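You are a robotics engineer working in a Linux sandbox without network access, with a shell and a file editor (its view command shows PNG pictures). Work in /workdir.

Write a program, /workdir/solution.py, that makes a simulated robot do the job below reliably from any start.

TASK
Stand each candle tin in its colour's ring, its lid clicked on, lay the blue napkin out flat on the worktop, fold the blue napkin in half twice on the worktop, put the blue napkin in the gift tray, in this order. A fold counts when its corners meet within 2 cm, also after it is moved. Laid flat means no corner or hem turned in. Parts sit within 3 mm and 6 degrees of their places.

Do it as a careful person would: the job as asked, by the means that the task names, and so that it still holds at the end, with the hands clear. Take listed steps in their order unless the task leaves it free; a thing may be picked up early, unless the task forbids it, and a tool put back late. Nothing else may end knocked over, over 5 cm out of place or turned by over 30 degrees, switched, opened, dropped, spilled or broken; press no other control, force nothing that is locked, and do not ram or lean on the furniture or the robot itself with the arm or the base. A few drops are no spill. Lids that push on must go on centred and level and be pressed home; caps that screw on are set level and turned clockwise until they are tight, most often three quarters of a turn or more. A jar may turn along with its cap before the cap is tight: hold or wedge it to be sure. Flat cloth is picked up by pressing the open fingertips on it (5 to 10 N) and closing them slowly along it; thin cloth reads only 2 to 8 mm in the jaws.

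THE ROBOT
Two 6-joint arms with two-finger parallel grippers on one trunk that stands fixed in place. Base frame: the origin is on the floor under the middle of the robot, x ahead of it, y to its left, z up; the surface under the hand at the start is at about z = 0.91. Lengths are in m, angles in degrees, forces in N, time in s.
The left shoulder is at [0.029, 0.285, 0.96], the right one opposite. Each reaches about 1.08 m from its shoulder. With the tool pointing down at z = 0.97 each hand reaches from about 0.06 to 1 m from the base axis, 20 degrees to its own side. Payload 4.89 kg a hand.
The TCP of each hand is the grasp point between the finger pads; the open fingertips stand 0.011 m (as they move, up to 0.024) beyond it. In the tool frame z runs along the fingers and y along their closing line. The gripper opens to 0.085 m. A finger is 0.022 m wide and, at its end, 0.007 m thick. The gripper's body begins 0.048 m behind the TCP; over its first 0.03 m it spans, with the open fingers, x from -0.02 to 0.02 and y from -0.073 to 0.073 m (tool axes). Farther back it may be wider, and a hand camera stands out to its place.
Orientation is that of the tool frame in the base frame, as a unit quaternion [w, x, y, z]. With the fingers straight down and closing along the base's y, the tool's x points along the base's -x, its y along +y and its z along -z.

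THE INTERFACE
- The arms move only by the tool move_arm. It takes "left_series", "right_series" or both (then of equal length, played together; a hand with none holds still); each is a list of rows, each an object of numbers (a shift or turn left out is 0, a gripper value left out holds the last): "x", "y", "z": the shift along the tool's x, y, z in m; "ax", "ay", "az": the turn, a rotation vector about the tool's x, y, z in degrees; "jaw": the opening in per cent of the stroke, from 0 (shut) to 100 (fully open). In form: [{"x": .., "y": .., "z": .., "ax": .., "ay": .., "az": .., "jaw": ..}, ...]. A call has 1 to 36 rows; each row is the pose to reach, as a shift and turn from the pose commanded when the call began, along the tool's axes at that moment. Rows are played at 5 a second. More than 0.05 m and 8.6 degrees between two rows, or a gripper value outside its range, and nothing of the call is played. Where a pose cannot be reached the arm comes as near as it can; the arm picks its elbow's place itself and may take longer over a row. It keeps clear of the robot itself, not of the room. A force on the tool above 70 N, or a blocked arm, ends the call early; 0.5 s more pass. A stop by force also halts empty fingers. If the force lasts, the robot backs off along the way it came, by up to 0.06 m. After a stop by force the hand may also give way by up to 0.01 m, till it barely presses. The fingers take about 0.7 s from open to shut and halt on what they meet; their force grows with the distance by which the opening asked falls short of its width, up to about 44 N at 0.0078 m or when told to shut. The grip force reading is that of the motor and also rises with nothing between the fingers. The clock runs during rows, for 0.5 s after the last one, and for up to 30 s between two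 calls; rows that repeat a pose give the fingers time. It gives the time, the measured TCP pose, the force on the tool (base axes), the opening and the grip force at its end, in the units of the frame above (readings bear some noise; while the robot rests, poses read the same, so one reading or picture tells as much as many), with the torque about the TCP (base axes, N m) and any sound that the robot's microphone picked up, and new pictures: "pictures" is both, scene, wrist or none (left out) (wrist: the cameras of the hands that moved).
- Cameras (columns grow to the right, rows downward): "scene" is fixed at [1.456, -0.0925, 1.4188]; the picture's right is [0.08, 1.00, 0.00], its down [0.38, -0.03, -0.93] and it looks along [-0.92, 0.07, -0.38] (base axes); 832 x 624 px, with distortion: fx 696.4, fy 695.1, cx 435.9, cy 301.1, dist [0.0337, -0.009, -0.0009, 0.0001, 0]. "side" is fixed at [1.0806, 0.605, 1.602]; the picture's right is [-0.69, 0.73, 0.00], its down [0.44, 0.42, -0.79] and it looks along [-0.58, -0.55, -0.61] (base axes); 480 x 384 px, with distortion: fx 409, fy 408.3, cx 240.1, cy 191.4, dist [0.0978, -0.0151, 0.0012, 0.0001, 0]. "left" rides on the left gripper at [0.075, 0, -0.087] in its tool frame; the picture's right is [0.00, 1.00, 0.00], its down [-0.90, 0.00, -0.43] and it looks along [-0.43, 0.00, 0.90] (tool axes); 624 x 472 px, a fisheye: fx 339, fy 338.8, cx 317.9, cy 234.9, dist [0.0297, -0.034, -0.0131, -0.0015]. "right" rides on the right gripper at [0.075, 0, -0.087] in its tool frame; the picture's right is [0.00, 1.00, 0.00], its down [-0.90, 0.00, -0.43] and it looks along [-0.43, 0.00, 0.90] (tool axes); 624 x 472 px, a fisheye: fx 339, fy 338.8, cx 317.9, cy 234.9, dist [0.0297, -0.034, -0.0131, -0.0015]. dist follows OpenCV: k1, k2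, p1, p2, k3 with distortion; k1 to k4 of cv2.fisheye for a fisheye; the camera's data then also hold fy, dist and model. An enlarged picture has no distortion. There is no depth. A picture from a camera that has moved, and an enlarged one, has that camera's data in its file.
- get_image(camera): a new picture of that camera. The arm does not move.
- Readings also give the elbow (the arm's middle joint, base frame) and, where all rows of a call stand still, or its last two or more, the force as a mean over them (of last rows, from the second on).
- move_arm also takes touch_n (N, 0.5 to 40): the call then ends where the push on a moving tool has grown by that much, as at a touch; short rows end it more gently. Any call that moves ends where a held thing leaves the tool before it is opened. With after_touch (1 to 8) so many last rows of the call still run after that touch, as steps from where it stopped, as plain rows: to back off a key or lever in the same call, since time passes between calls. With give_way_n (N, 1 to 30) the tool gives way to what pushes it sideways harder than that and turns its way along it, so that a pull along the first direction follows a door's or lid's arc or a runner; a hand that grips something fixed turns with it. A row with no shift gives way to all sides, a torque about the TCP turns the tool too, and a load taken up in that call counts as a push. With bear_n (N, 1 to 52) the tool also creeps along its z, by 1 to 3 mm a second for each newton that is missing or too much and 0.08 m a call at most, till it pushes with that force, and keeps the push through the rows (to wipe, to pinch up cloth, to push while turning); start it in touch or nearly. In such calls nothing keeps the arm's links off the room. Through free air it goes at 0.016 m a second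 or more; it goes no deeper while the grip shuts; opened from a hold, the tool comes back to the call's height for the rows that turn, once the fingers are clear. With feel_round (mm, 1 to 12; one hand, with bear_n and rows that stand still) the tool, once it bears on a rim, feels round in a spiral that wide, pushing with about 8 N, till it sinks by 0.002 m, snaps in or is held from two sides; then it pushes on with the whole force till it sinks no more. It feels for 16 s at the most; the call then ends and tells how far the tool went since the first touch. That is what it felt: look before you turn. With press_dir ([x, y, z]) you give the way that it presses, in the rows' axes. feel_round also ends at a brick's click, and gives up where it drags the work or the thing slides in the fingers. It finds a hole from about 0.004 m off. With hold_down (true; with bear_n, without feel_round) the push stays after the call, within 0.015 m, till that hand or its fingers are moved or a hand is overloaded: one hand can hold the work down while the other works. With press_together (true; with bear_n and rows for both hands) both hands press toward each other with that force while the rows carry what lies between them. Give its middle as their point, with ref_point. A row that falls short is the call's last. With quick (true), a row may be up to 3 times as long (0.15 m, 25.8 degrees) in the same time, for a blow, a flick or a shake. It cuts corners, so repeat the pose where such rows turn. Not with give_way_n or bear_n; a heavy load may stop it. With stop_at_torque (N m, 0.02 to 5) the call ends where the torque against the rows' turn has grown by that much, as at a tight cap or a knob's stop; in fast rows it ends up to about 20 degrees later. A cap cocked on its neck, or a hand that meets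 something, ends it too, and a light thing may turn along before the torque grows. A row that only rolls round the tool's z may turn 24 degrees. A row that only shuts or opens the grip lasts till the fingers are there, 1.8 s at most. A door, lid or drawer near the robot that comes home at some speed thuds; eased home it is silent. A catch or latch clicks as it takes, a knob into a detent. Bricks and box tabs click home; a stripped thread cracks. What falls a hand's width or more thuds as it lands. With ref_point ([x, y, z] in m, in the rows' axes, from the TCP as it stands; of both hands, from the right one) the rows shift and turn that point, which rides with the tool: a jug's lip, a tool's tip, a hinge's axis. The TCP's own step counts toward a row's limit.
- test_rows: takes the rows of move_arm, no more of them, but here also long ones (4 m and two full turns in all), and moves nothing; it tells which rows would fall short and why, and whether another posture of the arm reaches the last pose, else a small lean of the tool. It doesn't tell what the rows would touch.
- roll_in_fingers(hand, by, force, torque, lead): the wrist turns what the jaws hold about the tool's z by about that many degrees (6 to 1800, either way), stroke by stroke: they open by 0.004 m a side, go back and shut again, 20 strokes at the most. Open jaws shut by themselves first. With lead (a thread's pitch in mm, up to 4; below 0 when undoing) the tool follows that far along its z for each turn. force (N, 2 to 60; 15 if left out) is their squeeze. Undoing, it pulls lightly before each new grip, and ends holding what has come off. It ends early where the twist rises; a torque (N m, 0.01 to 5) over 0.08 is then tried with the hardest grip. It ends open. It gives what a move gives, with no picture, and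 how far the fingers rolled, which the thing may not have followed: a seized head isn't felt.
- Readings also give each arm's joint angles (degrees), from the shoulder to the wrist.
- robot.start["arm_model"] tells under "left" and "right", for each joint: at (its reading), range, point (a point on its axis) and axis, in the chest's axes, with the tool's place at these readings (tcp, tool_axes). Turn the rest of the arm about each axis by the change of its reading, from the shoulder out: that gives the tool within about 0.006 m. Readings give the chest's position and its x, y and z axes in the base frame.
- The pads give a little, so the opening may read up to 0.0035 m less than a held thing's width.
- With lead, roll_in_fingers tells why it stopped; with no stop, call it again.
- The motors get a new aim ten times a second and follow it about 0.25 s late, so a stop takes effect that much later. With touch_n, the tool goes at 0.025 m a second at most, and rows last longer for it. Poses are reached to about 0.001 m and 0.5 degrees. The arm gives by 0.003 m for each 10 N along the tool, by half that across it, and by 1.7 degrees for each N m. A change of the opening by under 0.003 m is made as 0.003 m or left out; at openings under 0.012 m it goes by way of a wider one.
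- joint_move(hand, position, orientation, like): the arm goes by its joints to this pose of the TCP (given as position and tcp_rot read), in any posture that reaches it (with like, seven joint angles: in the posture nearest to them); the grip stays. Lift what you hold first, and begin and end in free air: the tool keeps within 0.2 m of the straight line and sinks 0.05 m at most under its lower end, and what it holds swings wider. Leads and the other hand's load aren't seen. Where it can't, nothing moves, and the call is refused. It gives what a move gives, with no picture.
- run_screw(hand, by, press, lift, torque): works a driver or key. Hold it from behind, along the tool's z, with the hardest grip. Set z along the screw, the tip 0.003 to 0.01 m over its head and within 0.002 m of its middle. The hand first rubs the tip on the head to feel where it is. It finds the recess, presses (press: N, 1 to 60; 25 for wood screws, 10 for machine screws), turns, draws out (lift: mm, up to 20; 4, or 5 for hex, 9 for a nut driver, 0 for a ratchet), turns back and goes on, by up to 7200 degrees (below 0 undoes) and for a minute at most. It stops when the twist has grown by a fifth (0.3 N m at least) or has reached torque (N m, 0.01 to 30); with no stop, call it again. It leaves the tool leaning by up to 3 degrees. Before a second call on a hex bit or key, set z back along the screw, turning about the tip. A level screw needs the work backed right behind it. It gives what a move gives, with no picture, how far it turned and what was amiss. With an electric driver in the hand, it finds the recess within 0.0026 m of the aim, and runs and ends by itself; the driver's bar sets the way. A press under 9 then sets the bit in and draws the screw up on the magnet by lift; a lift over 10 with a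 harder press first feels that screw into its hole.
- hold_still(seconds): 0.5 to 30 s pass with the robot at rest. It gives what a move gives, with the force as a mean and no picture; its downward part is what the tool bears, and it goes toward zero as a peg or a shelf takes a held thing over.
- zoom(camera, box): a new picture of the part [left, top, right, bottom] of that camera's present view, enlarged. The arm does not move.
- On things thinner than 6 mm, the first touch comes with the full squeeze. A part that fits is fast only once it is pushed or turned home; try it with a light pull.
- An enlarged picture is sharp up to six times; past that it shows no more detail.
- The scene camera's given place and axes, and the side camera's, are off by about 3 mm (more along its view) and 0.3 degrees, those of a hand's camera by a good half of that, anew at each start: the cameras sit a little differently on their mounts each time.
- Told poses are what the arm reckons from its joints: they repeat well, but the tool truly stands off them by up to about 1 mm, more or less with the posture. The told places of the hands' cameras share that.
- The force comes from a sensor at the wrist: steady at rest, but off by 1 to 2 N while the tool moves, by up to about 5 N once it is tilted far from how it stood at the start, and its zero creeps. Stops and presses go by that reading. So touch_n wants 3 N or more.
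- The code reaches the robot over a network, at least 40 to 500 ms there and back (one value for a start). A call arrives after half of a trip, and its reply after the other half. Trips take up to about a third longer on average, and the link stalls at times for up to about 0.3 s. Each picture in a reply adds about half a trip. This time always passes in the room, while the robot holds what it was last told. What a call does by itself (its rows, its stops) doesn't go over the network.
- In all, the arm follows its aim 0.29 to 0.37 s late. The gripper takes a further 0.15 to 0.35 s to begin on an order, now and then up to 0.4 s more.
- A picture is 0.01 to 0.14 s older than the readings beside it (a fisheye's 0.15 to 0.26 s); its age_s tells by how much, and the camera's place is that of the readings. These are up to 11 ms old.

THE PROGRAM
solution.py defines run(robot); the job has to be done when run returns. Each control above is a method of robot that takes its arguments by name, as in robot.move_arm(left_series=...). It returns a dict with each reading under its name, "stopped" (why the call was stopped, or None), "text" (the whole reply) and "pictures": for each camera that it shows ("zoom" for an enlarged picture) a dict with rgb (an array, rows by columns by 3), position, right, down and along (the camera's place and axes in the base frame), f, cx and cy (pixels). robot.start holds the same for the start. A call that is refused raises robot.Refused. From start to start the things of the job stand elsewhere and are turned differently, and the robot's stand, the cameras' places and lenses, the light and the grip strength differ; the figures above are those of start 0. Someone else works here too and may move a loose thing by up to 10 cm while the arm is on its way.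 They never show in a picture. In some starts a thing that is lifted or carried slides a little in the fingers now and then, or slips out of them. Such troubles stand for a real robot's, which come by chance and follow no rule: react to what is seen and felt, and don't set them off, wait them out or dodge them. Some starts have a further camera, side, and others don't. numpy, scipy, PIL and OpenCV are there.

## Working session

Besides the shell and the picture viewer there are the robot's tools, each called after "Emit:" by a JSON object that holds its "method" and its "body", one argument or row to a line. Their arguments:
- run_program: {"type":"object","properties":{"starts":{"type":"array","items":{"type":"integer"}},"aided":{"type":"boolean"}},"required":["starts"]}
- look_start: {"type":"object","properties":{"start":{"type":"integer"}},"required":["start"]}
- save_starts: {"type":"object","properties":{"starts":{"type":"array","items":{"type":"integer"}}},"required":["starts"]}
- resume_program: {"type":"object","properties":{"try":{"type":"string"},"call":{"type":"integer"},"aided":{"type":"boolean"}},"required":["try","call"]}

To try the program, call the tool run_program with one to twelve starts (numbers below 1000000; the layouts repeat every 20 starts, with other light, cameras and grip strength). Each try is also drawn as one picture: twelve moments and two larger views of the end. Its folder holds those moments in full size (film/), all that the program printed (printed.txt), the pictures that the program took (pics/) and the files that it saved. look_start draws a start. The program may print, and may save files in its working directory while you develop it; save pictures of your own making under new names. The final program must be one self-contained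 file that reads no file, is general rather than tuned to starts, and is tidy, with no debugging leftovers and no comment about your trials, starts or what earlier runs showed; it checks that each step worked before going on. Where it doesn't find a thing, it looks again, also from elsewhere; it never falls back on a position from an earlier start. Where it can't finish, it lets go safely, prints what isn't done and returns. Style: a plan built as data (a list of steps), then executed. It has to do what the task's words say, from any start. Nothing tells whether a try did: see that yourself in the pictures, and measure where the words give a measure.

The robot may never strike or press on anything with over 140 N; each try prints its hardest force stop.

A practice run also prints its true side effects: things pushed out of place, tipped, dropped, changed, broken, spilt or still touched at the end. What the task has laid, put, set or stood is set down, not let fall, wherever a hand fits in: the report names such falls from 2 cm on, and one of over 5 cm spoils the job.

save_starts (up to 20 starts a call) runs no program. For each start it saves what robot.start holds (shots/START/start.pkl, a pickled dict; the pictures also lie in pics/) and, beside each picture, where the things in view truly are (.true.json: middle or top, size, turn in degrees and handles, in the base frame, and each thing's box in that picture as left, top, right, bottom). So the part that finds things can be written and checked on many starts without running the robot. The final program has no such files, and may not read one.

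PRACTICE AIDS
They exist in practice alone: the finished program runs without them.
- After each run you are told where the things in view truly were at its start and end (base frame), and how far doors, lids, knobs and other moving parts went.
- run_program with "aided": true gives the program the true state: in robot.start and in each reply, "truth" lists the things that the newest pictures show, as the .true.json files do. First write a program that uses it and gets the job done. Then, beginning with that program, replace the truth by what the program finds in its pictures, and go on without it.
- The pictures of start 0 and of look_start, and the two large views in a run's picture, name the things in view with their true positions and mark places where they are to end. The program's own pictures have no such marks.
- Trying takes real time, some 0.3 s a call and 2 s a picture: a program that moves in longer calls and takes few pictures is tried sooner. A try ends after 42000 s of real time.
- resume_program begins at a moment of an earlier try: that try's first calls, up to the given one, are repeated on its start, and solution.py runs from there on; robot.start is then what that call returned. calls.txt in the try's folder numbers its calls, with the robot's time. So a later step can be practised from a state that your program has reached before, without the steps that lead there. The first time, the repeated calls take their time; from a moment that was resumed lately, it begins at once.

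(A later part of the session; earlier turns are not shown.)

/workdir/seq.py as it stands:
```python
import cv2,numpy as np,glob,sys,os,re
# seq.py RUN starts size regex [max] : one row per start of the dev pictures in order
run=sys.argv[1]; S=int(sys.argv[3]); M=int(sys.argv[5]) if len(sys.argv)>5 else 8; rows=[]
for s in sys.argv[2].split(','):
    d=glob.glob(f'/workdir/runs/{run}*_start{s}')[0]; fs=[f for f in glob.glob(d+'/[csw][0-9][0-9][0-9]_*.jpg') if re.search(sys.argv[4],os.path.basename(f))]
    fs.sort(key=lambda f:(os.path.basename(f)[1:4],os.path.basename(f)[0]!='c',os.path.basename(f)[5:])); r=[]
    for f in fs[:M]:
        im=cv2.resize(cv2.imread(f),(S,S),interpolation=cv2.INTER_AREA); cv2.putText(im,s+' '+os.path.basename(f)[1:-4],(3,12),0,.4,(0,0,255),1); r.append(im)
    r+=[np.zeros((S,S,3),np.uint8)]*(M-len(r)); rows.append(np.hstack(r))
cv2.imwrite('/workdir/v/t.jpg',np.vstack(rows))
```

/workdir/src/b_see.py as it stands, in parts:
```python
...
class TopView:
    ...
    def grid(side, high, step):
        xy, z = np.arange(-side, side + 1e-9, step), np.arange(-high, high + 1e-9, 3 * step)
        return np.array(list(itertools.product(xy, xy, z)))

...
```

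Emit:
{"method": "run_program", "body": {
  "starts": [201,204,206,214,216,218,208,211,212,215,210,217],
  "aided": true
}}

```text
start 201: the program ran to its end; ended at 631 s after 282 calls; force stops 0; side effects: none; picture: runs/021_start201/film.png
truly, at the start (base frame, m): candle tin middle [0.621, -0.212, 0.927], turned 77.0 degrees; candle tin middle [0.581, -0.293, 0.927], turned 34.0 degrees; candle tin middle [0.832, -0.077, 0.927], turned 98.0 degrees; candle tin middle [0.669, -0.129, 0.927], turned 7.0 degrees; tin lid middle [0.572, -0.41, 0.916], turned -17.0 degrees; tin lid middle [0.571, -0.492, 0.916], turned 94.0 degrees; tin lid middle [0.702, -0.411, 0.916], turned -97.0 degrees; tin lid middle [0.729, -0.494, 0.916], turned 25.0 degrees; blue napkin middle [0.651, 0.013, 0.926], its own corners [[0.681, 0.071, 0.911], [0.717, -0.03, 0.911], [0.608, -0.084, 0.914], [0.569, 0.126, 0.911]], 29% lying open; worktop top [0.9, 0.12, 0.91], turned -90.0 degrees; gift tray top [0.655, 0.364, 0.914], turned -90.0 degrees
truly, at the end (base frame, m): candle tin middle [0.704, 0.573, 0.932], turned 78.0 degrees; candle tin middle [0.704, 0.501, 0.932], turned 34.0 degrees; candle tin middle [0.61, 0.573, 0.932], turned 98.0 degrees; candle tin middle [0.61, 0.501, 0.932], turned 8.0 degrees; tin lid middle [0.704, 0.573, 0.945], turned 33.0 degrees; tin lid middle [0.61, 0.501, 0.945], turned 94.0 degrees; tin lid middle [0.61, 0.573, 0.945], turned -77.0 degrees; tin lid middle [0.704, 0.501, 0.945], turned 24.0 degrees; blue napkin middle [0.655, 0.358, 0.918], its own corners [[0.584, 0.288, 0.916], [0.583, 0.291, 0.923], [0.578, 0.293, 0.916], [0.587, 0.291, 0.917]], 27% lying open; worktop top [0.9, 0.12, 0.91], turned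 -90.0 degrees; gift tray top [0.656, 0.364, 0.914], turned -90.0 degrees; gift tray middle [0.656, 0.44, 0.922], turned -90.0 degrees; whelk shell middle [0.811, 0.372, 0.923], turned 64.0 degrees; cockle shell middle [0.81, 0.422, 0.921], turned -74.0 degrees; scallop shell middle [0.826, 0.316, 0.919], turned -134.0 degrees; scallop shell middle [0.818, 0.488, 0.92], turned -86.0 degrees
truly, parts that move: kitchen scale tare button slides from 0 (shut) to 2 (open) mm: -0 at the start, -0 to -0 on the way, -0 at the end; top linen drawer unit drawer slides from 0 (shut) to 475 (open) mm: -0 at the start, -0 to -0 on the way, -0 at the end

start 204: the program ran to its end; ended at 631 s after 291 calls; force stops 0; side effects: none; picture: runs/021_start204/film.png
truly, at the start (base frame, m): candle tin middle [0.617, -0.143, 0.927], turned 99.0 degrees; candle tin middle [0.681, -0.27, 0.927], turned -58.0 degrees; candle tin middle [0.87, -0.085, 0.927], turned -103.0 degrees; candle tin middle [0.775, -0.306, 0.927], turned -32.0 degrees; tin lid middle [0.637, -0.356, 0.916], turned -95.0 degrees; tin lid middle [0.647, -0.498, 0.916], turned 29.0 degrees; tin lid middle [0.734, -0.384, 0.916], turned -91.0 degrees; tin lid middle [0.735, -0.478, 0.916], turned 178.0 degrees; blue napkin middle [0.761, 0.003, 0.927], its own corners [[0.781, 0.041, 0.911], [0.82, -0.043, 0.911], [0.726, -0.091, 0.911], [0.669, 0.101, 0.911]], 29% lying open; worktop top [0.95, 0.12, 0.91], turned -90.0 degrees; gift tray top [0.705, 0.364, 0.914], turned -90.0 degrees; gift tray middle [0.705, 0.44, 0.922], turned -90.0 degrees
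truly, at the end (base frame, m): candle tin middle [0.753, 0.573, 0.932], turned 102.0 degrees; candle tin middle [0.753, 0.501, 0.932], turned -58.0 degrees; candle tin middle [0.659, 0.574, 0.932], turned -102.0 degrees; candle tin middle [0.659, 0.502, 0.932], turned -33.0 degrees; tin lid middle [0.753, 0.573, 0.945], turned -96.0 degrees; tin lid middle [0.753, 0.501, 0.945], turned 29.0 degrees; tin lid middle [0.659, 0.574, 0.945], turned -91.0 degrees; tin lid middle [0.659, 0.502, 0.945], turned 178.0 degrees; blue napkin middle [0.703, 0.363, 0.918], its own corners [[0.637, 0.29, 0.916], [0.635, 0.294, 0.93], [0.63, 0.293, 0.921], [0.64, 0.288, 0.916]], 26% lying open; worktop top [0.95, 0.12, 0.91], turned -90.0 degrees; gift tray top [0.705, 0.364, 0.914], turned -90.0 degrees; gift tray middle [0.706, 0.44, 0.922], turned -90.0 degrees; whelk shell middle [0.86, 0.372, 0.923], turned 64.0 degrees; cockle shell middle [0.86, 0.422, 0.921], turned -74.0 degrees; scallop shell middle [0.876, 0.316, 0.919], turned -134.0 degrees; scallop shell middle [0.868, 0.488, 0.92], turned -86.0 degrees
truly, parts that move: kitchen scale tare button slides from 0 (shut) to 2 (open) mm: -0 at the start, -0 to -0 on the way, -0 at the end; top linen drawer unit drawer slides from 0 (shut) to 475 (open) mm: -0 at the start, -0 to -0 on the way, -0 at the end; right glassware cupboard door turns from 0 (shut) to 94 (open) degrees: 0 at the start, 0 to 0 on the way, 0 at the end
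52 trouble with "the teal tin stood in its ring": the fingers did not close on it

start 206: the program ran to its end; ended at 626 s after 305 calls; force stops 0; side effects: none; picture: runs/021_start206/film.png
truly, at the start (base frame, m): candle tin middle [0.783, -0.285, 0.927], turned 84.0 degrees; candle tin middle [0.651, -0.307, 0.927], turned 97.0 degrees; candle tin middle [0.623, -0.214, 0.927], turned 63.0 degrees; candle tin middle [0.874, -0.149, 0.927], turned -120.0 degrees; tin lid middle [0.619, -0.398, 0.916], turned -101.0 degrees; tin lid middle [0.607, -0.479, 0.916], turned 0.0 degrees; tin lid middle [0.768, -0.392, 0.916], turned -60.0 degrees; tin lid middle [0.773, -0.533, 0.916], turned -52.0 degrees; blue napkin middle [0.716, -0.011, 0.928], its own corners [[0.758, 0.026, 0.911], [0.791, -0.034, 0.911], [0.619, -0.075, 0.911], [0.641, 0.078, 0.911]], 29% lying open; worktop top [0.95, 0.07, 0.91], turned -90.0 degrees; gift tray top [0.705, 0.314, 0.914], turned -90.0 degrees; gift tray middle [0.705, 0.39, 0.922], turned -90.0 degrees; scallop shell middle [0.876, 0.266, 0.919], turned -134.0 degrees; whelk shell middle [0.861, 0.322, 0.923], turned 64.0 degrees
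truly, at the end (base frame, m): candle tin middle [0.753, 0.524, 0.932], turned 83.0 degrees; candle tin middle [0.752, 0.452, 0.932], turned 101.0 degrees; candle tin middle [0.659, 0.523, 0.932], turned 63.0 degrees; candle tin middle [0.659, 0.451, 0.932], turned -121.0 degrees; tin lid middle [0.659, 0.523, 0.945], turned -143.0 degrees; tin lid middle [0.659, 0.451, 0.945], turned 0.0 degrees; tin lid middle [0.753, 0.524, 0.945], turned -60.0 degrees; tin lid middle [0.752, 0.452, 0.945], turned -52.0 degrees; blue napkin middle [0.699, 0.309, 0.918], its own corners [[0.625, 0.24, 0.919], [0.629, 0.242, 0.922], [0.625, 0.246, 0.922], [0.627, 0.238, 0.919]], 26% lying open; worktop top [0.95, 0.07, 0.91], turned -90.0 degrees; gift tray top [0.705, 0.314, 0.914], turned -90.0 degrees; gift tray middle [0.705, 0.39, 0.922], turned -90.0 degrees; whelk shell middle [0.861, 0.322, 0.923], turned 64.0 degrees; cockle shell middle [0.86, 0.372, 0.921], turned -74.0 degrees; scallop shell middle [0.876, 0.266, 0.919], turned -134.0 degrees; scallop shell middle [0.868, 0.438, 0.92], turned -86.0 degrees
truly, parts that move: kitchen scale tare button slides from 0 (shut) to 2 (open) mm: -0 at the start, -0 to -0 on the way, -0 at the end; top linen drawer unit drawer slides from 0 (shut) to 475 (open) mm: -0 at the start, -0 to -0 on the way, -0 at the end
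455 trouble with "the napkin laid out flat": it does not lie flat yet

start 214: the program ran to its end; ended at 609 s after 299 calls; force stops 0; side effects: none; picture: runs/021_start214/film.png
truly, at the start (base frame, m): candle tin middle [0.517, -0.331, 0.927], turned -107.0 degrees; candle tin middle [0.627, -0.266, 0.927], turned 1.0 degrees; candle tin middle [0.634, -0.353, 0.927], turned 165.0 degrees; candle tin middle [0.613, -0.436, 0.927], turned -107.0 degrees; tin lid middle [0.521, -0.442, 0.916], turned -144.0 degrees; tin lid middle [0.526, -0.577, 0.916], turned 30.0 degrees; tin lid middle [0.636, -0.537, 0.916], turned 2.0 degrees; tin lid middle [0.637, -0.631, 0.916], turned -106.0 degrees; blue napkin middle [0.594, -0.102, 0.928], its own corners [[0.616, -0.06, 0.911], [0.661, -0.152, 0.911], [0.542, -0.168, 0.911], [0.51, 0.01, 0.911]], 30% lying open; worktop top [0.85, -0.03, 0.91], turned -90.0 degrees; gift tray top [0.605, 0.214, 0.914], turned -90.0 degrees; gift tray middle [0.605, 0.29, 0.922], turned -90.0 degrees; whelk shell middle [0.76, 0.222, 0.923], turned 64.0 degrees; scallop shell middle [0.776, 0.166, 0.919], turned -134.0 degrees; tea towel middle [0.84, -0.475, 0.913], its own corners [[0.726, -0.642, 0.911], [0.731, -0.64, 0.913], [0.73, -0.633, 0.914], [0.73, -0.629, 0.916]], 27% lying open; cockle shell middle [0.76, 0.272, 0.921], turned -74.0 degrees
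truly, at the end (base frame, m): candle tin middle [0.653, 0.423, 0.932], turned -106.0 degrees; candle tin middle [0.652, 0.35, 0.932], turned 1.0 degrees; candle tin middle [0.559, 0.423, 0.932], turned 165.0 degrees; candle tin middle [0.559, 0.35, 0.932], turned -104.0 degrees; tin lid middle [0.653, 0.423, 0.945], turned -145.0 degrees; tin lid middle [0.559, 0.35, 0.945], turned 30.0 degrees; tin lid middle [0.559, 0.423, 0.945], turned 2.0 degrees; tin lid middle [0.652, 0.35, 0.945], turned -106.0 degrees; blue napkin middle [0.603, 0.211, 0.918], its own corners [[0.532, 0.14, 0.916], [0.538, 0.141, 0.928], [0.53, 0.145, 0.917], [0.539, 0.14, 0.917]], 25% lying open; worktop top [0.85, -0.03, 0.91], turned -90.0 degrees; gift tray top [0.605, 0.214, 0.914], turned -90.0 degrees; gift tray middle [0.605, 0.29, 0.922], turned -90.0 degrees; whelk shell middle [0.76, 0.222, 0.923], turned 64.0 degrees; cockle shell middle [0.76, 0.272, 0.921], turned -74.0 degrees; scallop shell middle [0.776, 0.166, 0.919], turned -134.0 degrees; scallop shell middle [0.768, 0.338, 0.92], turned -86.0 degrees
truly, parts that move: kitchen scale tare button slides from 0 (shut) to 2 (open) mm: -0 at the start, -0 to -0 on the way, -0 at the end; top linen drawer unit drawer slides from 0 (shut) to 475 (open) mm: -0 at the start, -0 to -0 on the way, -0 at the end; right glassware cupboard door turns from 0 (shut) to 94 (open) degrees: 0 at the start, 0 to 0 on the way, 0 at the end
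132 trouble with "the purple tin stood in its ring": the fingers did not close on it

start 216: the program ran to its end; ended at 614 s after 268 calls; force stops 0; side effects: none; picture: runs/021_start216/film.png
truly, at the start (base frame, m): candle tin middle [0.512, -0.118, 0.927], turned -114.0 degrees; candle tin middle [0.539, -0.227, 0.927], turned -40.0 degrees; candle tin middle [0.691, -0.073, 0.927], turned -83.0 degrees; candle tin middle [0.596, -0.106, 0.927], turned -37.0 degrees; tin lid middle [0.519, -0.334, 0.916], turned 34.0 degrees; tin lid middle [0.502, -0.449, 0.916], turned -20.0 degrees; tin lid middle [0.655, -0.234, 0.916], turned 178.0 degrees; tin lid middle [0.634, -0.341, 0.916], turned -40.0 degrees; blue napkin middle [0.621, 0.135, 0.927], its own corners [[0.676, 0.171, 0.911], [0.67, 0.097, 0.911], [0.554, 0.078, 0.91], [0.576, 0.273, 0.911]], 30% lying open; worktop top [0.85, 0.17, 0.91], turned -90.0 degrees; gift tray top [0.605, 0.414, 0.914], turned -90.0 degrees; gift tray middle [0.605, 0.49, 0.922], turned -90.0 degrees; whelk shell middle [0.761, 0.422, 0.923], turned 64.0 degrees; scallop shell middle [0.776, 0.366, 0.919], turned -134.0 degrees; cockle shell middle [0.76, 0.472, 0.921], turned -74.0 degrees; whelk shell middle [0.835, 0.375, 0.926], turned 69.0 degrees
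truly, at the end (base frame, m): candle tin middle [0.653, 0.623, 0.932], turned -123.0 degrees; candle tin middle [0.653, 0.551, 0.932], turned -40.0 degrees; candle tin middle [0.559, 0.623, 0.932], turned -79.0 degrees; candle tin middle [0.559, 0.551, 0.932], turned -37.0 degrees; tin lid middle [0.559, 0.623, 0.945], turned 34.0 degrees; tin lid middle [0.653, 0.551, 0.945], turned -20.0 degrees; tin lid middle [0.653, 0.623, 0.945], turned 178.0 degrees; tin lid middle [0.559, 0.551, 0.945], turned -39.0 degrees; blue napkin middle [0.599, 0.413, 0.918], its own corners [[0.525, 0.342, 0.916], [0.539, 0.341, 0.922], [0.528, 0.344, 0.922], [0.53, 0.341, 0.918]], 27% lying open; worktop top [0.85, 0.17, 0.91], turned -90.0 degrees; gift tray top [0.606, 0.414, 0.914], turned -90.0 degrees; gift tray middle [0.606, 0.49, 0.922], turned -90.0 degrees; whelk shell middle [0.761, 0.422, 0.923], turned 64.0 degrees; cockle shell middle [0.76, 0.472, 0.921], turned -74.0 degrees; scallop shell middle [0.776, 0.366, 0.919], turned -134.0 degrees; scallop shell middle [0.768, 0.538, 0.92], turned -86.0 degrees
truly, parts that move: kitchen scale tare button slides from 0 (shut) to 2 (open) mm: -0 at the start, -0 to -0 on the way, -0 at the end; top linen drawer unit drawer slides from 0 (shut) to 475 (open) mm: -0 at the start, -0 to -0 on the way, -0 at the end; second linen drawer unit drawer slides from 0 (shut) to 475 (open) mm: 0 at the start, 0 to 0 on the way, 0 at the end
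559 trouble with "the napkin put in the tray": the fingers did not take its end cleanly

start 218: the program ran to its end; ended at 623 s after 261 calls; force stops 0; side effects: none; picture: runs/021_start218/film.png
truly, at the start (base frame, m): candle tin middle [0.478, -0.135, 0.927], turned 152.0 degrees; candle tin middle [0.493, -0.224, 0.927], turned -65.0 degrees; candle tin middle [0.59, -0.089, 0.927], turned 176.0 degrees; candle tin middle [0.637, -0.246, 0.927], turned -158.0 degrees; tin lid middle [0.475, -0.359, 0.916], turned 3.0 degrees; tin lid middle [0.497, -0.45, 0.916], turned -20.0 degrees; tin lid middle [0.579, -0.353, 0.916], turned -89.0 degrees; tin lid middle [0.618, -0.438, 0.916], turned 161.0 degrees; blue napkin middle [0.61, 0.111, 0.928], its own corners [[0.612, 0.161, 0.92], [0.683, 0.104, 0.911], [0.598, -0.003, 0.911], [0.475, 0.168, 0.911]], 32% lying open; worktop top [0.8, 0.17, 0.91], turned -90.0 degrees; gift tray top [0.555, 0.414, 0.914], turned -90.0 degrees
truly, at the end (base frame, m): candle tin middle [0.603, 0.623, 0.932], turned 152.0 degrees; candle tin middle [0.602, 0.551, 0.932], turned -65.0 degrees; candle tin middle [0.509, 0.623, 0.932], turned 176.0 degrees; candle tin middle [0.508, 0.551, 0.932], turned -158.0 degrees; tin lid middle [0.509, 0.623, 0.945], turned 13.0 degrees; tin lid middle [0.602, 0.551, 0.945], turned -19.0 degrees; tin lid middle [0.603, 0.623, 0.945], turned -89.0 degrees; tin lid middle [0.508, 0.551, 0.945], turned 161.0 degrees; blue napkin middle [0.549, 0.411, 0.918], its own corners [[0.479, 0.337, 0.916], [0.481, 0.344, 0.923], [0.475, 0.35, 0.922], [0.482, 0.336, 0.917]], 26% lying open; worktop top [0.8, 0.17, 0.91], turned -90.0 degrees; gift tray top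 [0.555, 0.414, 0.914], turned -90.0 degrees; gift tray middle [0.555, 0.49, 0.922], turned -90.0 degrees; whelk shell middle [0.71, 0.422, 0.923], turned 64.0 degrees; cockle shell middle [0.71, 0.472, 0.921], turned -74.0 degrees; scallop shell middle [0.726, 0.366, 0.919], turned -134.0 degrees; scallop shell middle [0.718, 0.538, 0.92], turned -86.0 degrees
truly, parts that move: kitchen scale tare button slides from 0 (shut) to 2 (open) mm: -0 at the start, -0 to -0 on the way, -0 at the end; top linen drawer unit drawer slides from 0 (shut) to 475 (open) mm: -0 at the start, -0 to -0 on the way, -0 at the end

start 208: the program ran to its end; ended at 594 s after 279 calls; force stops 0; side effects: none; picture: runs/021_start208/film.png
truly, at the start (base frame, m): candle tin middle [0.753, -0.185, 0.927], turned -71.0 degrees; candle tin middle [0.662, -0.31, 0.927], turned -109.0 degrees; candle tin middle [0.726, -0.451, 0.927], turned 125.0 degrees; candle tin middle [0.758, -0.3, 0.927], turned 8.0 degrees; tin lid middle [0.628, -0.183, 0.916], turned -115.0 degrees; tin lid middle [0.602, -0.531, 0.916], turned -3.0 degrees; tin lid middle [0.629, -0.426, 0.916], turned 156.0 degrees; tin lid middle [0.716, -0.548, 0.916], turned 172.0 degrees; blue napkin middle [0.727, 0.007, 0.928], its own corners [[0.766, 0.037, 0.911], [0.792, -0.05, 0.911], [0.629, -0.049, 0.911], [0.708, 0.143, 0.911]], 31% lying open; worktop top [0.95, 0.07, 0.91], turned -90.0 degrees; gift tray top [0.705, 0.314, 0.914], turned -90.0 degrees
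truly, at the end (base frame, m): candle tin middle [0.754, 0.523, 0.932], turned -82.0 degrees; candle tin middle [0.753, 0.451, 0.932], turned -119.0 degrees; candle tin middle [0.659, 0.523, 0.932], turned 115.0 degrees; candle tin middle [0.66, 0.451, 0.932], turned -1.0 degrees; tin lid middle [0.754, 0.523, 0.945], turned -115.0 degrees; tin lid middle [0.66, 0.451, 0.945], turned -4.0 degrees; tin lid middle [0.659, 0.523, 0.945], turned 156.0 degrees; tin lid middle [0.753, 0.451, 0.945], turned 173.0 degrees; blue napkin middle [0.703, 0.313, 0.918], its own corners [[0.634, 0.241, 0.916], [0.636, 0.243, 0.921], [0.63, 0.245, 0.919], [0.639, 0.239, 0.917]], 27% lying open; worktop top [0.95, 0.07, 0.91], turned -90.0 degrees; gift tray top [0.706, 0.314, 0.914], turned -90.0 degrees; gift tray middle [0.706, 0.39, 0.922], turned -90.0 degrees; whelk shell middle [0.861, 0.322, 0.923], turned 64.0 degrees; cockle shell middle [0.86, 0.372, 0.921], turned -74.0 degrees; scallop shell middle [0.876, 0.266, 0.919], turned -134.0 degrees; scallop shell middle [0.868, 0.438, 0.92], turned -86.0 degrees
truly, parts that move: kitchen scale tare button slides from 0 (shut) to 2 (open) mm: -0 at the start, -0 to -0 on the way, -0 at the end; top linen drawer unit drawer slides from 0 (shut) to 475 (open) mm: -0 at the start, -0 to -0 on the way, -0 at the end

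start 211: the program ran to its end; ended at 1013 s after 495 calls; force stops 0; side effects: none; picture: runs/021_start211/film.png
truly, at the start (base frame, m): candle tin middle [0.468, -0.319, 0.927], turned 105.0 degrees; candle tin middle [0.428, -0.458, 0.927], turned 81.0 degrees; candle tin middle [0.65, -0.268, 0.927], turned -97.0 degrees; candle tin middle [0.585, -0.436, 0.927], turned 41.0 degrees; tin lid middle [0.422, -0.549, 0.916], turned -92.0 degrees; tin lid middle [0.459, -0.627, 0.916], turned -83.0 degrees; tin lid middle [0.575, -0.546, 0.916], turned -88.0 degrees; tin lid middle [0.578, -0.624, 0.916], turned 165.0 degrees; blue napkin middle [0.518, -0.104, 0.927], its own corners [[0.544, -0.044, 0.911], [0.589, -0.129, 0.911], [0.486, -0.196, 0.911], [0.417, 0.0, 0.911]], 35% lying open; worktop top [0.75, -0.03, 0.91], turned -90.0 degrees; gift tray top [0.505, 0.214, 0.914], turned -90.0 degrees; tea towel middle [0.74, -0.475, 0.913], its own corners [[0.626, -0.642, 0.911], [0.631, -0.64, 0.913], [0.63, -0.634, 0.914], [0.63, -0.629, 0.916]], 27% lying open; gift tray middle [0.505, 0.29, 0.922], turned -90.0 degrees; scallop shell middle [0.676, 0.166, 0.919], turned -134.0 degrees; top linen drawer unit drawer middle [0.592, -0.405, 0.776], slid to -0.0 (shut 0.0, open 0.475); whelk shell middle [0.66, 0.222, 0.923], turned 64.0 degrees
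truly, at the end (base frame, m): candle tin middle [0.553, 0.424, 0.932], turned 106.0 degrees; candle tin middle [0.553, 0.351, 0.932], turned 81.0 degrees; candle tin middle [0.459, 0.423, 0.932], turned -98.0 degrees; candle tin middle [0.459, 0.351, 0.932], turned 41.0 degrees; tin lid middle [0.459, 0.423, 0.945], turned -79.0 degrees; tin lid middle [0.553, 0.351, 0.945], turned -83.0 degrees; tin lid middle [0.553, 0.424, 0.945], turned -36.0 degrees; tin lid middle [0.459, 0.351, 0.945], turned 168.0 degrees; blue napkin middle [0.52, -0.085, 0.911], its own corners [[0.381, -0.243, 0.914], [0.367, 0.042, 0.92], [0.655, 0.07, 0.911], [0.657, -0.194, 0.92]], 99% lying open; worktop top [0.75, -0.03, 0.91], turned -90.0 degrees; gift tray top [0.505, 0.214, 0.914], turned -90.0 degrees; tea towel middle [0.74, -0.475, 0.913], its own corners [[0.626, -0.642, 0.911], [0.631, -0.64, 0.913], [0.63, -0.634, 0.914], [0.63, -0.629, 0.916]], 27% lying open; top linen drawer unit drawer middle [0.592, -0.405, 0.776], slid to -0.0 (shut 0.0, open 0.475); scallop shell middle [0.676, 0.167, 0.919], turned -134.0 degrees; whelk shell middle [0.735, 0.175, 0.926], turned 69.0 degrees; whelk shell middle [0.661, 0.222, 0.923], turned 64.0 degrees
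truly, parts that move: top linen drawer unit drawer slides from 0 (shut) to 475 (open) mm: -0 at the start, -0 to -0 on the way, -0 at the end; kitchen scale tare button slides from 0 (shut) to 2 (open) mm: -0 at the start, -0 to -0 on the way, -0 at the end; second linen drawer unit drawer slides from 0 (shut) to 475 (open) mm: 0 at the start, 0 to 0 on the way, 0 at the end
216 trouble with "the lid clicked onto the teal tin": the fingers did not close on it
454 trouble with "the napkin laid out flat": the fingers did not take the cloth
491 trouble with "the napkin laid out flat": the cloth slipped out of the fingers
551 trouble with "the napkin laid out flat": it does not lie flat yet
616 trouble with "the napkin laid out flat": it does not lie flat yet
654 trouble with "the napkin laid out flat": it does not lie flat yet
674 trouble with "the napkin laid out flat": the fingers did not take the cloth
731 trouble with "the napkin laid out flat": it does not lie flat yet
799 trouble with "the napkin laid out flat": it does not lie flat yet
853 trouble with "the napkin laid out flat": it does not lie flat yet
904 trouble with "the napkin laid out flat": it does not lie flat yet
931 trouble with "the napkin laid out flat": stopped in row 3 (left hand): the held thing left the tool
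1010 trouble with "the napkin laid out flat": it does not lie flat yet
1014 NOT DONE: the napkin laid out flat
1014 NOT DONE: the napkin folded once
1014 NOT DONE: the napkin folded twice
1014 NOT DONE: the napkin put in the tray

start 212: the program ran to its end; ended at 626 s after 306 calls; force stops 0; side effects: none; picture: runs/021_start212/film.png
truly, at the start (base frame, m): candle tin middle [0.574, -0.284, 0.927], turned -104.0 degrees; candle tin middle [0.565, -0.378, 0.927], turned 134.0 degrees; candle tin middle [0.541, -0.488, 0.927], turned -23.0 degrees; candle tin middle [0.653, -0.337, 0.927], turned 3.0 degrees; tin lid middle [0.621, -0.484, 0.916], turned -97.0 degrees; tin lid middle [0.59, -0.574, 0.916], turned -89.0 degrees; tin lid middle [0.725, -0.436, 0.916], turned -168.0 degrees; tin lid middle [0.687, -0.585, 0.916], turned -119.0 degrees; blue napkin middle [0.707, -0.093, 0.929], its own corners [[0.732, -0.063, 0.911], [0.777, -0.11, 0.911], [0.655, -0.191, 0.911], [0.609, -0.011, 0.911]], 29% lying open; worktop top [0.9, 0.02, 0.91], turned -90.0 degrees; gift tray top [0.655, 0.264, 0.914], turned -90.0 degrees
truly, at the end (base frame, m): candle tin middle [0.702, 0.473, 0.932], turned -105.0 degrees; candle tin middle [0.703, 0.402, 0.932], turned 134.0 degrees; candle tin middle [0.609, 0.473, 0.932], turned -24.0 degrees; candle tin middle [0.609, 0.401, 0.932], turned 4.0 degrees; tin lid middle [0.609, 0.473, 0.945], turned -97.0 degrees; tin lid middle [0.609, 0.401, 0.945], turned -89.0 degrees; tin lid middle [0.702, 0.473, 0.945], turned -169.0 degrees; tin lid middle [0.703, 0.402, 0.945], turned -120.0 degrees; blue napkin middle [0.653, 0.261, 0.918], its own corners [[0.584, 0.188, 0.916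], [0.583, 0.194, 0.919], [0.58, 0.196, 0.919], [0.583, 0.19, 0.916]], 26% lying open; worktop top [0.9, 0.02, 0.91], turned -90.0 degrees; gift tray top [0.655, 0.264, 0.914], turned -90.0 degrees; gift tray middle [0.655, 0.34, 0.922], turned -90.0 degrees; whelk shell middle [0.81, 0.272, 0.923], turned 64.0 degrees; cockle shell middle [0.81, 0.322, 0.921], turned -74.0 degrees; scallop shell middle [0.826, 0.216, 0.919], turned -134.0 degrees; scallop shell middle [0.818, 0.388, 0.92], turned -86.0 degrees
truly, parts that move: kitchen scale tare button slides from 0 (shut) to 2 (open) mm: -0 at the start, -0 to -0 on the way, -0 at the end; top linen drawer unit drawer slides from 0 (shut) to 475 (open) mm: -0 at the start, -0 to -0 on the way, -0 at the end; second linen drawer unit drawer slides from 0 (shut) to 475 (open) mm: 0 at the start, 0 to 0 on the way, 0 at the end
69 trouble with "the teal tin stood in its ring": the fingers did not close on it
236 trouble with "the lid clicked onto the teal tin": it is not where it was seen

start 215: the program ran to its end; ended at 1044 s after 537 calls; force stops 0; side effects: none; picture: runs/021_start215/film.png
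truly, at the start (base frame, m): candle tin middle [0.56, -0.251, 0.927], turned -133.0 degrees; candle tin middle [0.634, -0.405, 0.927], turned -99.0 degrees; candle tin middle [0.74, -0.277, 0.927], turned -9.0 degrees; candle tin middle [0.73, -0.366, 0.927], turned 71.0 degrees; tin lid middle [0.607, -0.485, 0.916], turned -90.0 degrees; tin lid middle [0.585, -0.586, 0.916], turned -148.0 degrees; tin lid middle [0.683, -0.482, 0.916], turned -98.0 degrees; tin lid middle [0.641, -0.246, 0.916], turned 177.0 degrees; blue napkin middle [0.684, -0.038, 0.928], its own corners [[0.714, -0.006, 0.911], [0.756, -0.084, 0.911], [0.629, -0.104, 0.91], [0.597, 0.058, 0.911]], 30% lying open; worktop top [0.9, 0.02, 0.91], turned -90.0 degrees; gift tray top [0.655, 0.264, 0.914], turned -90.0 degrees; gift tray middle [0.655, 0.34, 0.922], turned -90.0 degrees; whelk shell middle [0.811, 0.272, 0.923], turned 64.0 degrees; scallop shell middle [0.826, 0.216, 0.919], turned -134.0 degrees; cockle shell middle [0.81, 0.322, 0.921], turned -74.0 degrees; whelk shell middle [0.885, 0.225, 0.926], turned 69.0 degrees
truly, at the end (base frame, m): candle tin middle [0.703, 0.472, 0.932], turned -93.0 degrees; candle tin middle [0.702, 0.401, 0.932], turned -123.0 degrees; candle tin middle [0.608, 0.472, 0.932], turned -10.0 degrees; candle tin middle [0.609, 0.4, 0.932], turned 76.0 degrees; tin lid middle [0.609, 0.4, 0.945], turned -81.0 degrees; tin lid middle [0.702, 0.401, 0.945], turned -146.0 degrees; tin lid middle [0.608, 0.472, 0.945], turned -99.0 degrees; tin lid middle [0.703, 0.472, 0.945], turned 177.0 degrees; blue napkin middle [0.67, -0.047, 0.911], its own corners [[0.517, 0.093, 0.914], [0.535, -0.195, 0.921], [0.824, -0.186, 0.911], [0.792, 0.078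, 0.928]], 100% lying open; worktop top [0.9, 0.02, 0.91], turned -90.0 degrees; gift tray top [0.656, 0.264, 0.914], turned -90.0 degrees; scallop shell middle [0.826, 0.216, 0.919], turned -134.0 degrees
truly, parts that move: kitchen scale tare button slides from 0 (shut) to 2 (open) mm: -0 at the start, -0 to -0 on the way, -0 at the end; top linen drawer unit drawer slides from 0 (shut) to 475 (open) mm: -0 at the start, -0 to -0 on the way, -0 at the end
306 trouble with "the lid clicked onto the purple tin": the fingers did not close on it
326 trouble with "the lid clicked onto the purple tin": stopped in row 10 (right hand): the held thing left the tool
474 trouble with "the napkin laid out flat": it does not lie flat yet
540 trouble with "the napkin laid out flat": it does not lie flat yet
595 trouble with "the napkin laid out flat": it does not lie flat yet
643 trouble with "the napkin laid out flat": it does not lie flat yet
696 trouble with "the napkin laid out flat": it does not lie flat yet
743 trouble with "the napkin laid out flat": it does not lie flat yet
792 trouble with "the napkin laid out flat": it does not lie flat yet
840 trouble with "the napkin laid out flat": it does not lie flat yet
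887 trouble with "the napkin laid out flat": it does not lie flat yet
936 trouble with "the napkin laid out flat": it does not lie flat yet
986 trouble with "the napkin laid out flat": it does not lie flat yet
1040 trouble with "the napkin laid out flat": it does not lie flat yet
1044 NOT DONE: the napkin laid out flat
1044 NOT DONE: the napkin folded once
1044 NOT DONE: the napkin folded twice
1044 NOT DONE: the napkin put in the tray

start 210: the program ran to its end; ended at 963 s after 442 calls; force stops 0; side effects: none; picture: runs/021_start210/film.png
truly, at the start (base frame, m): candle tin middle [0.49, -0.288, 0.927], turned -105.0 degrees; candle tin middle [0.498, -0.188, 0.927], turned -84.0 degrees; candle tin middle [0.568, -0.209, 0.927], turned 94.0 degrees; candle tin middle [0.591, -0.331, 0.927], turned 177.0 degrees; tin lid middle [0.607, -0.117, 0.916], turned -175.0 degrees; tin lid middle [0.456, -0.504, 0.916], turned -32.0 degrees; tin lid middle [0.514, -0.37, 0.916], turned -20.0 degrees; tin lid middle [0.603, -0.488, 0.916], turned 137.0 degrees; blue napkin middle [0.56, 0.049, 0.928], its own corners [[0.581, 0.083, 0.911], [0.63, -0.01, 0.911], [0.54, -0.048, 0.911], [0.447, 0.133, 0.911]], 31% lying open; worktop top [0.8, 0.12, 0.91], turned -90.0 degrees; gift tray top [0.555, 0.364, 0.914], turned -90.0 degrees; scallop shell middle [0.726, 0.316, 0.919], turned -134.0 degrees; gift tray middle [0.555, 0.44, 0.922], turned -90.0 degrees; whelk shell middle [0.711, 0.372, 0.923], turned 64.0 degrees; whelk shell middle [0.785, 0.325, 0.926], turned 69.0 degrees; cockle shell middle [0.71, 0.422, 0.921], turned -74.0 degrees
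truly, at the end (base frame, m): candle tin middle [0.603, 0.573, 0.932], turned -105.0 degrees; candle tin middle [0.603, 0.501, 0.932], turned -84.0 degrees; candle tin middle [0.51, 0.574, 0.932], turned 64.0 degrees; candle tin middle [0.51, 0.501, 0.932], turned 177.0 degrees; tin lid middle [0.603, 0.573, 0.945], turned -175.0 degrees; tin lid middle [0.603, 0.501, 0.945], turned -33.0 degrees; tin lid middle [0.51, 0.574, 0.945], turned -20.0 degrees; tin lid middle [0.51, 0.501, 0.945], turned 137.0 degrees; blue napkin middle [0.549, 0.36, 0.919], its own corners [[0.475, 0.295, 0.921], [0.486, 0.288, 0.922], [0.48, 0.291, 0.923], [0.497, 0.306, 0.917]], 26% lying open; worktop top [0.8, 0.12, 0.91], turned -90.0 degrees; gift tray top [0.555, 0.364, 0.914], turned -90.0 degrees; gift tray middle [0.556, 0.44, 0.922], turned -90.0 degrees; whelk shell middle [0.711, 0.372, 0.923], turned 64.0 degrees; cockle shell middle [0.71, 0.422, 0.921], turned -74.0 degrees; scallop shell middle [0.726, 0.316, 0.919], turned -134.0 degrees; scallop shell middle [0.718, 0.488, 0.92], turned -86.0 degrees
truly, parts that move: kitchen scale tare button slides from 0 (shut) to 2 (open) mm: -0 at the start, -0 to -0 on the way, -0 at the end; top linen drawer unit drawer slides from 0 (shut) to 475 (open) mm: -0 at the start, -0 to -0 on the way, -0 at the end; second linen drawer unit drawer slides from 0 (shut) to 475 (open) mm: 0 at the start, 0 to 0 on the way, 0 at the end; right glassware cupboard door turns from 0 (shut) to 94 (open) degrees: 0 at the start, 0 to 0 on the way, 0 at the end
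125 trouble with "the purple tin stood in its ring": the fingers met something on the way down
199 trouble with "the lid clicked onto the teal tin": the fingers met something on the way down
500 trouble with "the napkin laid out flat": it does not lie flat yet
636 trouble with "the napkin folded twice": the arm did not get there
652 trouble with "the napkin folded twice": it does not lie neatly folded at the edge
714 trouble with "the napkin laid out flat": it does not lie flat yet
754 trouble with "the napkin laid out flat": it does not lie flat yet

start 217: the program ran to its end; ended at 560 s after 266 calls; force stops 0; side effects: none; picture: runs/021_start217/film.png
truly, at the start (base frame, m): candle tin middle [0.469, -0.283, 0.927], turned -70.0 degrees; candle tin middle [0.547, -0.292, 0.927], turned 92.0 degrees; candle tin middle [0.637, -0.415, 0.927], turned 79.0 degrees; candle tin middle [0.614, -0.178, 0.927], turned 101.0 degrees; tin lid middle [0.5, -0.185, 0.916], turned 158.0 degrees; tin lid middle [0.583, -0.553, 0.916], turned -19.0 degrees; tin lid middle [0.543, -0.41, 0.916], turned -25.0 degrees; tin lid middle [0.637, -0.318, 0.916], turned -86.0 degrees; blue napkin middle [0.576, 0.012, 0.927], its own corners [[0.615, 0.032, 0.911], [0.647, -0.049, 0.911], [0.52, -0.062, 0.911], [0.527, 0.127, 0.911]], 32% lying open; worktop top [0.8, 0.07, 0.91], turned -90.0 degrees; gift tray top [0.555, 0.314, 0.914], turned -90.0 degrees; gift tray middle [0.555, 0.39, 0.922], turned -90.0 degrees; whelk shell middle [0.711, 0.322, 0.923], turned 64.0 degrees; scallop shell middle [0.726, 0.266, 0.919], turned -134.0 degrees; cockle shell middle [0.71, 0.372, 0.921], turned -74.0 degrees; whelk shell middle [0.785, 0.275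, 0.926], turned 69.0 degrees
truly, at the end (base frame, m): candle tin middle [0.603, 0.522, 0.932], turned -101.0 degrees; candle tin middle [0.603, 0.449, 0.932], turned 92.0 degrees; candle tin middle [0.509, 0.522, 0.932], turned 79.0 degrees; candle tin middle [0.509, 0.45, 0.932], turned 101.0 degrees; tin lid middle [0.603, 0.522, 0.945], turned 158.0 degrees; tin lid middle [0.603, 0.449, 0.945], turned -19.0 degrees; tin lid middle [0.509, 0.45, 0.945], turned -25.0 degrees; tin lid middle [0.509, 0.522, 0.945], turned -85.0 degrees; blue napkin middle [0.545, 0.31, 0.918], its own corners [[0.471, 0.238, 0.916], [0.481, 0.24, 0.923], [0.475, 0.242, 0.922], [0.476, 0.238, 0.917]], 26% lying open; worktop top [0.8, 0.07, 0.91], turned -90.0 degrees; gift tray top [0.555, 0.313, 0.914], turned -90.0 degrees; gift tray middle [0.555, 0.389, 0.922], turned -90.0 degrees; whelk shell middle [0.711, 0.322, 0.923], turned 64.0 degrees; cockle shell middle [0.71, 0.372, 0.921], turned -74.0 degrees; scallop shell middle [0.726, 0.266, 0.919], turned -134.0 degrees; scallop shell middle [0.718, 0.438, 0.92], turned -86.0 degrees
truly, parts that move: kitchen scale tare button slides from 0 (shut) to 2 (open) mm: -0 at the start, -0 to -0 on the way, -0 at the end; top linen drawer unit drawer slides from 0 (shut) to 475 (open) mm: -0 at the start, -0 to -0 on the way, -0 at the end
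46 trouble with "the teal tin stood in its ring": the arm did not get there
```

```bash
cd /workdir; cat > nap1.sh <<'E'
# nap1.sh RUN START : napkin log of one start
grep -v 'done:\|cal \|  fit\|discs\|seated\|touch \|press \|snap' runs/$1_start$2/log.txt | awk -v pat="${3:-lay_flat}" '$0~pat{f=1} f' | sed -e 's/TRUE .*open/TRUE/' -e 's/ blunt \([0-9]*\) .*/ blunt \1/' -e 's/CLOTH //' -e 's/array//g' -e 's/np.float64//g' -e 's/\([0-9]\.[0-9][0-9][0-9][0-9]\)[0-9]*/\1/g' -e 's/, \[[-0-9., ]*\])/)/g' -e "s/\['\([a-z_]*\)'\]/\1/" -e 's/ d \[.*\]$/&/' | cut -c1-${4:-150} | awk '/TRUE/{$1="";printf "%s",$0;next}{printf "%s%s",(NR>1?"\n":""),$0}END{print ""}'
E
chmod +x nap1.sh; ./nap1.sh 021 215 | head -42; python3 seq.py 021 215 300 'c.*lay_flat' 18
```

```text
440 q52 lay_flat sides [169 181  99 194] bulge 37 area 0.256 turn -18 blunt 22 TRUE 0.3 top 0.965 d [ 89 129 130 133 165 213]
440 hem {'left': (([0.6038, 0.0492]), -113.5182), 'right': (([ 0.6436 , -0.0994]), 152.7907)}
455 held [(0.0016, 30.0), (0.0024, 36.6)]
460 held [(0.0016, 30.2), (0.0024, 36.7)]
463 held [(0.0016, 29.2), (0.0024, 37.2)]
463 half 0.1095
468 held [(0.0016, 29.5), (0.0024, 36.8)]
474 q53 lay_flat sides [276 180 284 289] bulge 31 area 0.839 turn -10 blunt 17 TRUE 0.87 top 0.931 d [195 216 274 288 322 359]
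474 trouble with "the napkin laid out flat": it does not lie flat yet
478 q54 lay_flat sides [276 179 284 290] bulge 31 area 0.841 turn -10 blunt 17 TRUE 0.87 top 0.931 d [195 216 274 288 322 359]
478 hem {'left': (([0.8206, 0.0532]), -112.4828), 'right': (([ 0.7169, -0.1869 ]), 76.9586)}
491 held [(0.002, 34.8), (0.0064, 23.4)]
495 held [(0.002, 34.0), (0.006, 21.0)]
497 held [(0.002, 34.3), (0.002, 36.9)]
497 half 0.1431
502 held [(0.002, 34.7), (0.002, 36.4)]
508 q55 lay_flat sides [291 138 282 208] bulge 11 area 0.587 turn -15 blunt 15 TRUE 0.64 top 0.925 d [220 234 256 289 306 387]
510 q56 lay_flat sides [295 139 278 224] bulge 12 area 0.596 turn -15 blunt 16 TRUE 0.64 top 0.925 d [220 234 256 289 306 387]
524 q57 lay_flat sides [300 204 279 294] bulge 17 area 0.799 turn -14 blunt 16 TRUE 0.86 top 0.927 d [234 262 279 294 332 411]
540 q58 lay_flat sides [283 286 282 276] bulge 8 area 0.946 turn 2 blunt 12 TRUE 0.98 top 0.926 d [261 275 290 294 378 412]
540 trouble with "the napkin laid out flat": it does not lie flat yet
544 q59 lay_flat sides [284 286 285 277] bulge 10 area 0.952 turn 2 blunt 13 TRUE 0.98 top 0.926 d [261 275 290 294 378 412]
547 q60 lay_flat sides [285 288 283 280] bulge 10 area 0.963 turn 2 blunt 14 TRUE 0.98 top 0.926 d [261 275 290 294 378 412]
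547 hem {'left': (([0.5424, 0.0241]), -86.8106), 'right': (([ 0.5521, -0.2372 ]), 89.8513)}
564   TEXT ['left', 'right'] {} stopped in row 3 (left hand): the held thing left the tool; the commanded pose is now the measured one
564 held [(0.0016, 20.8), (0.002, 33.5)]
568 held [(0.0016, 34.7), (0.002, 33.7)]
569 held [(0.0016, 34.8), (0.002, 32.9)]
569 half 0.1330
574 held [(0.0016, 34.9), (0.0016, 33.8)]
580 q61 lay_flat sides [288 261 285 282] bulge 17 area 0.897 turn -3 blunt 13 TRUE 0.94 top 0.921 d [260 264 273 290 354 412]
595 q62 lay_flat sides [289 296 289 281] bulge 12 area 0.967 turn -1 blunt 15 TRUE 1.0 top 0.923 d [263 274 290 292 376 414]
595 trouble with "the napkin laid out flat": it does not lie flat yet
599 q63 lay_flat sides [288 296 287 283] bulge 13 area 0.968 turn -1 blunt 16 TRUE 1.0 top 0.923 d [263 274 290 292 376 414]
599 hem {'left': (([0.5481, 0.0859]), -90.9819), 'right': (([ 0.5438, -0.1731]), 85.0982)}
612 held [(0.0016, 31.7), (0.002, 34.2)]
616 held [(0.0016, 32.0), (0.002, 33.4)]
617 held [(0.0016, 31.9), (0.002, 33.6)]
617 half 0.1315
622 held [(0.0016, 31.6), (0.002, 34.2)]
628 q64 lay_flat sides [289 264 285 285] bulge 19 area 0.900 turn -3 blunt 14 TRUE 0.94 top 0.922 d [261 268 272 285 357 408]
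643 q65 lay_flat sides [286 295 288 281] bulge 13 area 0.961 turn -0 blunt 16 TRUE 0.98 top 0.922 d [263 271 284 291 374 409]
```

View /workdir/v/t.jpg

```text
read_image /workdir/v/t.jpg failed: ret.returncode=1, ret.stderr=b'convert: the picture is 5400x300 pixels; each side may be at most 4096\n'
```

```bash
cd /workdir; cat seq.py; cat > grid.py <<'E'
# grid.py RUN START size cols q... : dev cloth pictures by number
import sys,glob,cv2,numpy as np
run,s,size,cols=sys.argv[1],sys.argv[2],int(sys.argv[3]),int(sys.argv[4]); T=[]
for q in sys.argv[5:]:
    st=s
    if ':' in q: st,q=q.split(':')
    f=glob.glob(f'runs/{run}_start{st}/c{int(q):03d}_*.jpg')[0]; im=cv2.resize(cv2.imread(f),(size,size),interpolation=cv2.INTER_AREA)
    cv2.putText(im,f'{st}:{q}',(3,14),0,.5,(0,255,255),1); T.append(im)
while len(T)%cols: T.append(T[0]*0)
cv2.imwrite('v/t.jpg',np.vstack([np.hstack(T[i:i+cols]) for i in range(0,len(T),cols)]))
E
python3 grid.py 021 215 340 4 52 53 55 57 58 62 65 68
```

```text
import cv2,numpy as np,glob,sys,os,re
# seq.py RUN starts size regex [max] : one row per start of the dev pictures in order
run=sys.argv[1]; S=int(sys.argv[3]); M=int(sys.argv[5]) if len(sys.argv)>5 else 8; rows=[]
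for s in sys.argv[2].split(','):
    d=glob.glob(f'/workdir/runs/{run}*_start{s}')[0]; fs=[f for f in glob.glob(d+'/[csw][0-9][0-9][0-9]_*.jpg') if re.search(sys.argv[4],os.path.basename(f))]
    fs.sort(key=lambda f:(os.path.basename(f)[1:4],os.path.basename(f)[0]!='c',os.path.basename(f)[5:])); r=[]
    for f in fs[:M]:
        im=cv2.resize(cv2.imread(f),(S,S),interpolation=cv2.INTER_AREA); cv2.putText(im,s+' '+os.path.basename(f)[1:-4],(3,12),0,.4,(0,0,255),1); r.append(im)
    r+=[np.zeros((S,S,3),np.uint8)]*(M-len(r)); rows.append(np.hstack(r))
cv2.imwrite('/workdir/v/t.jpg',np.vstack(rows))
```

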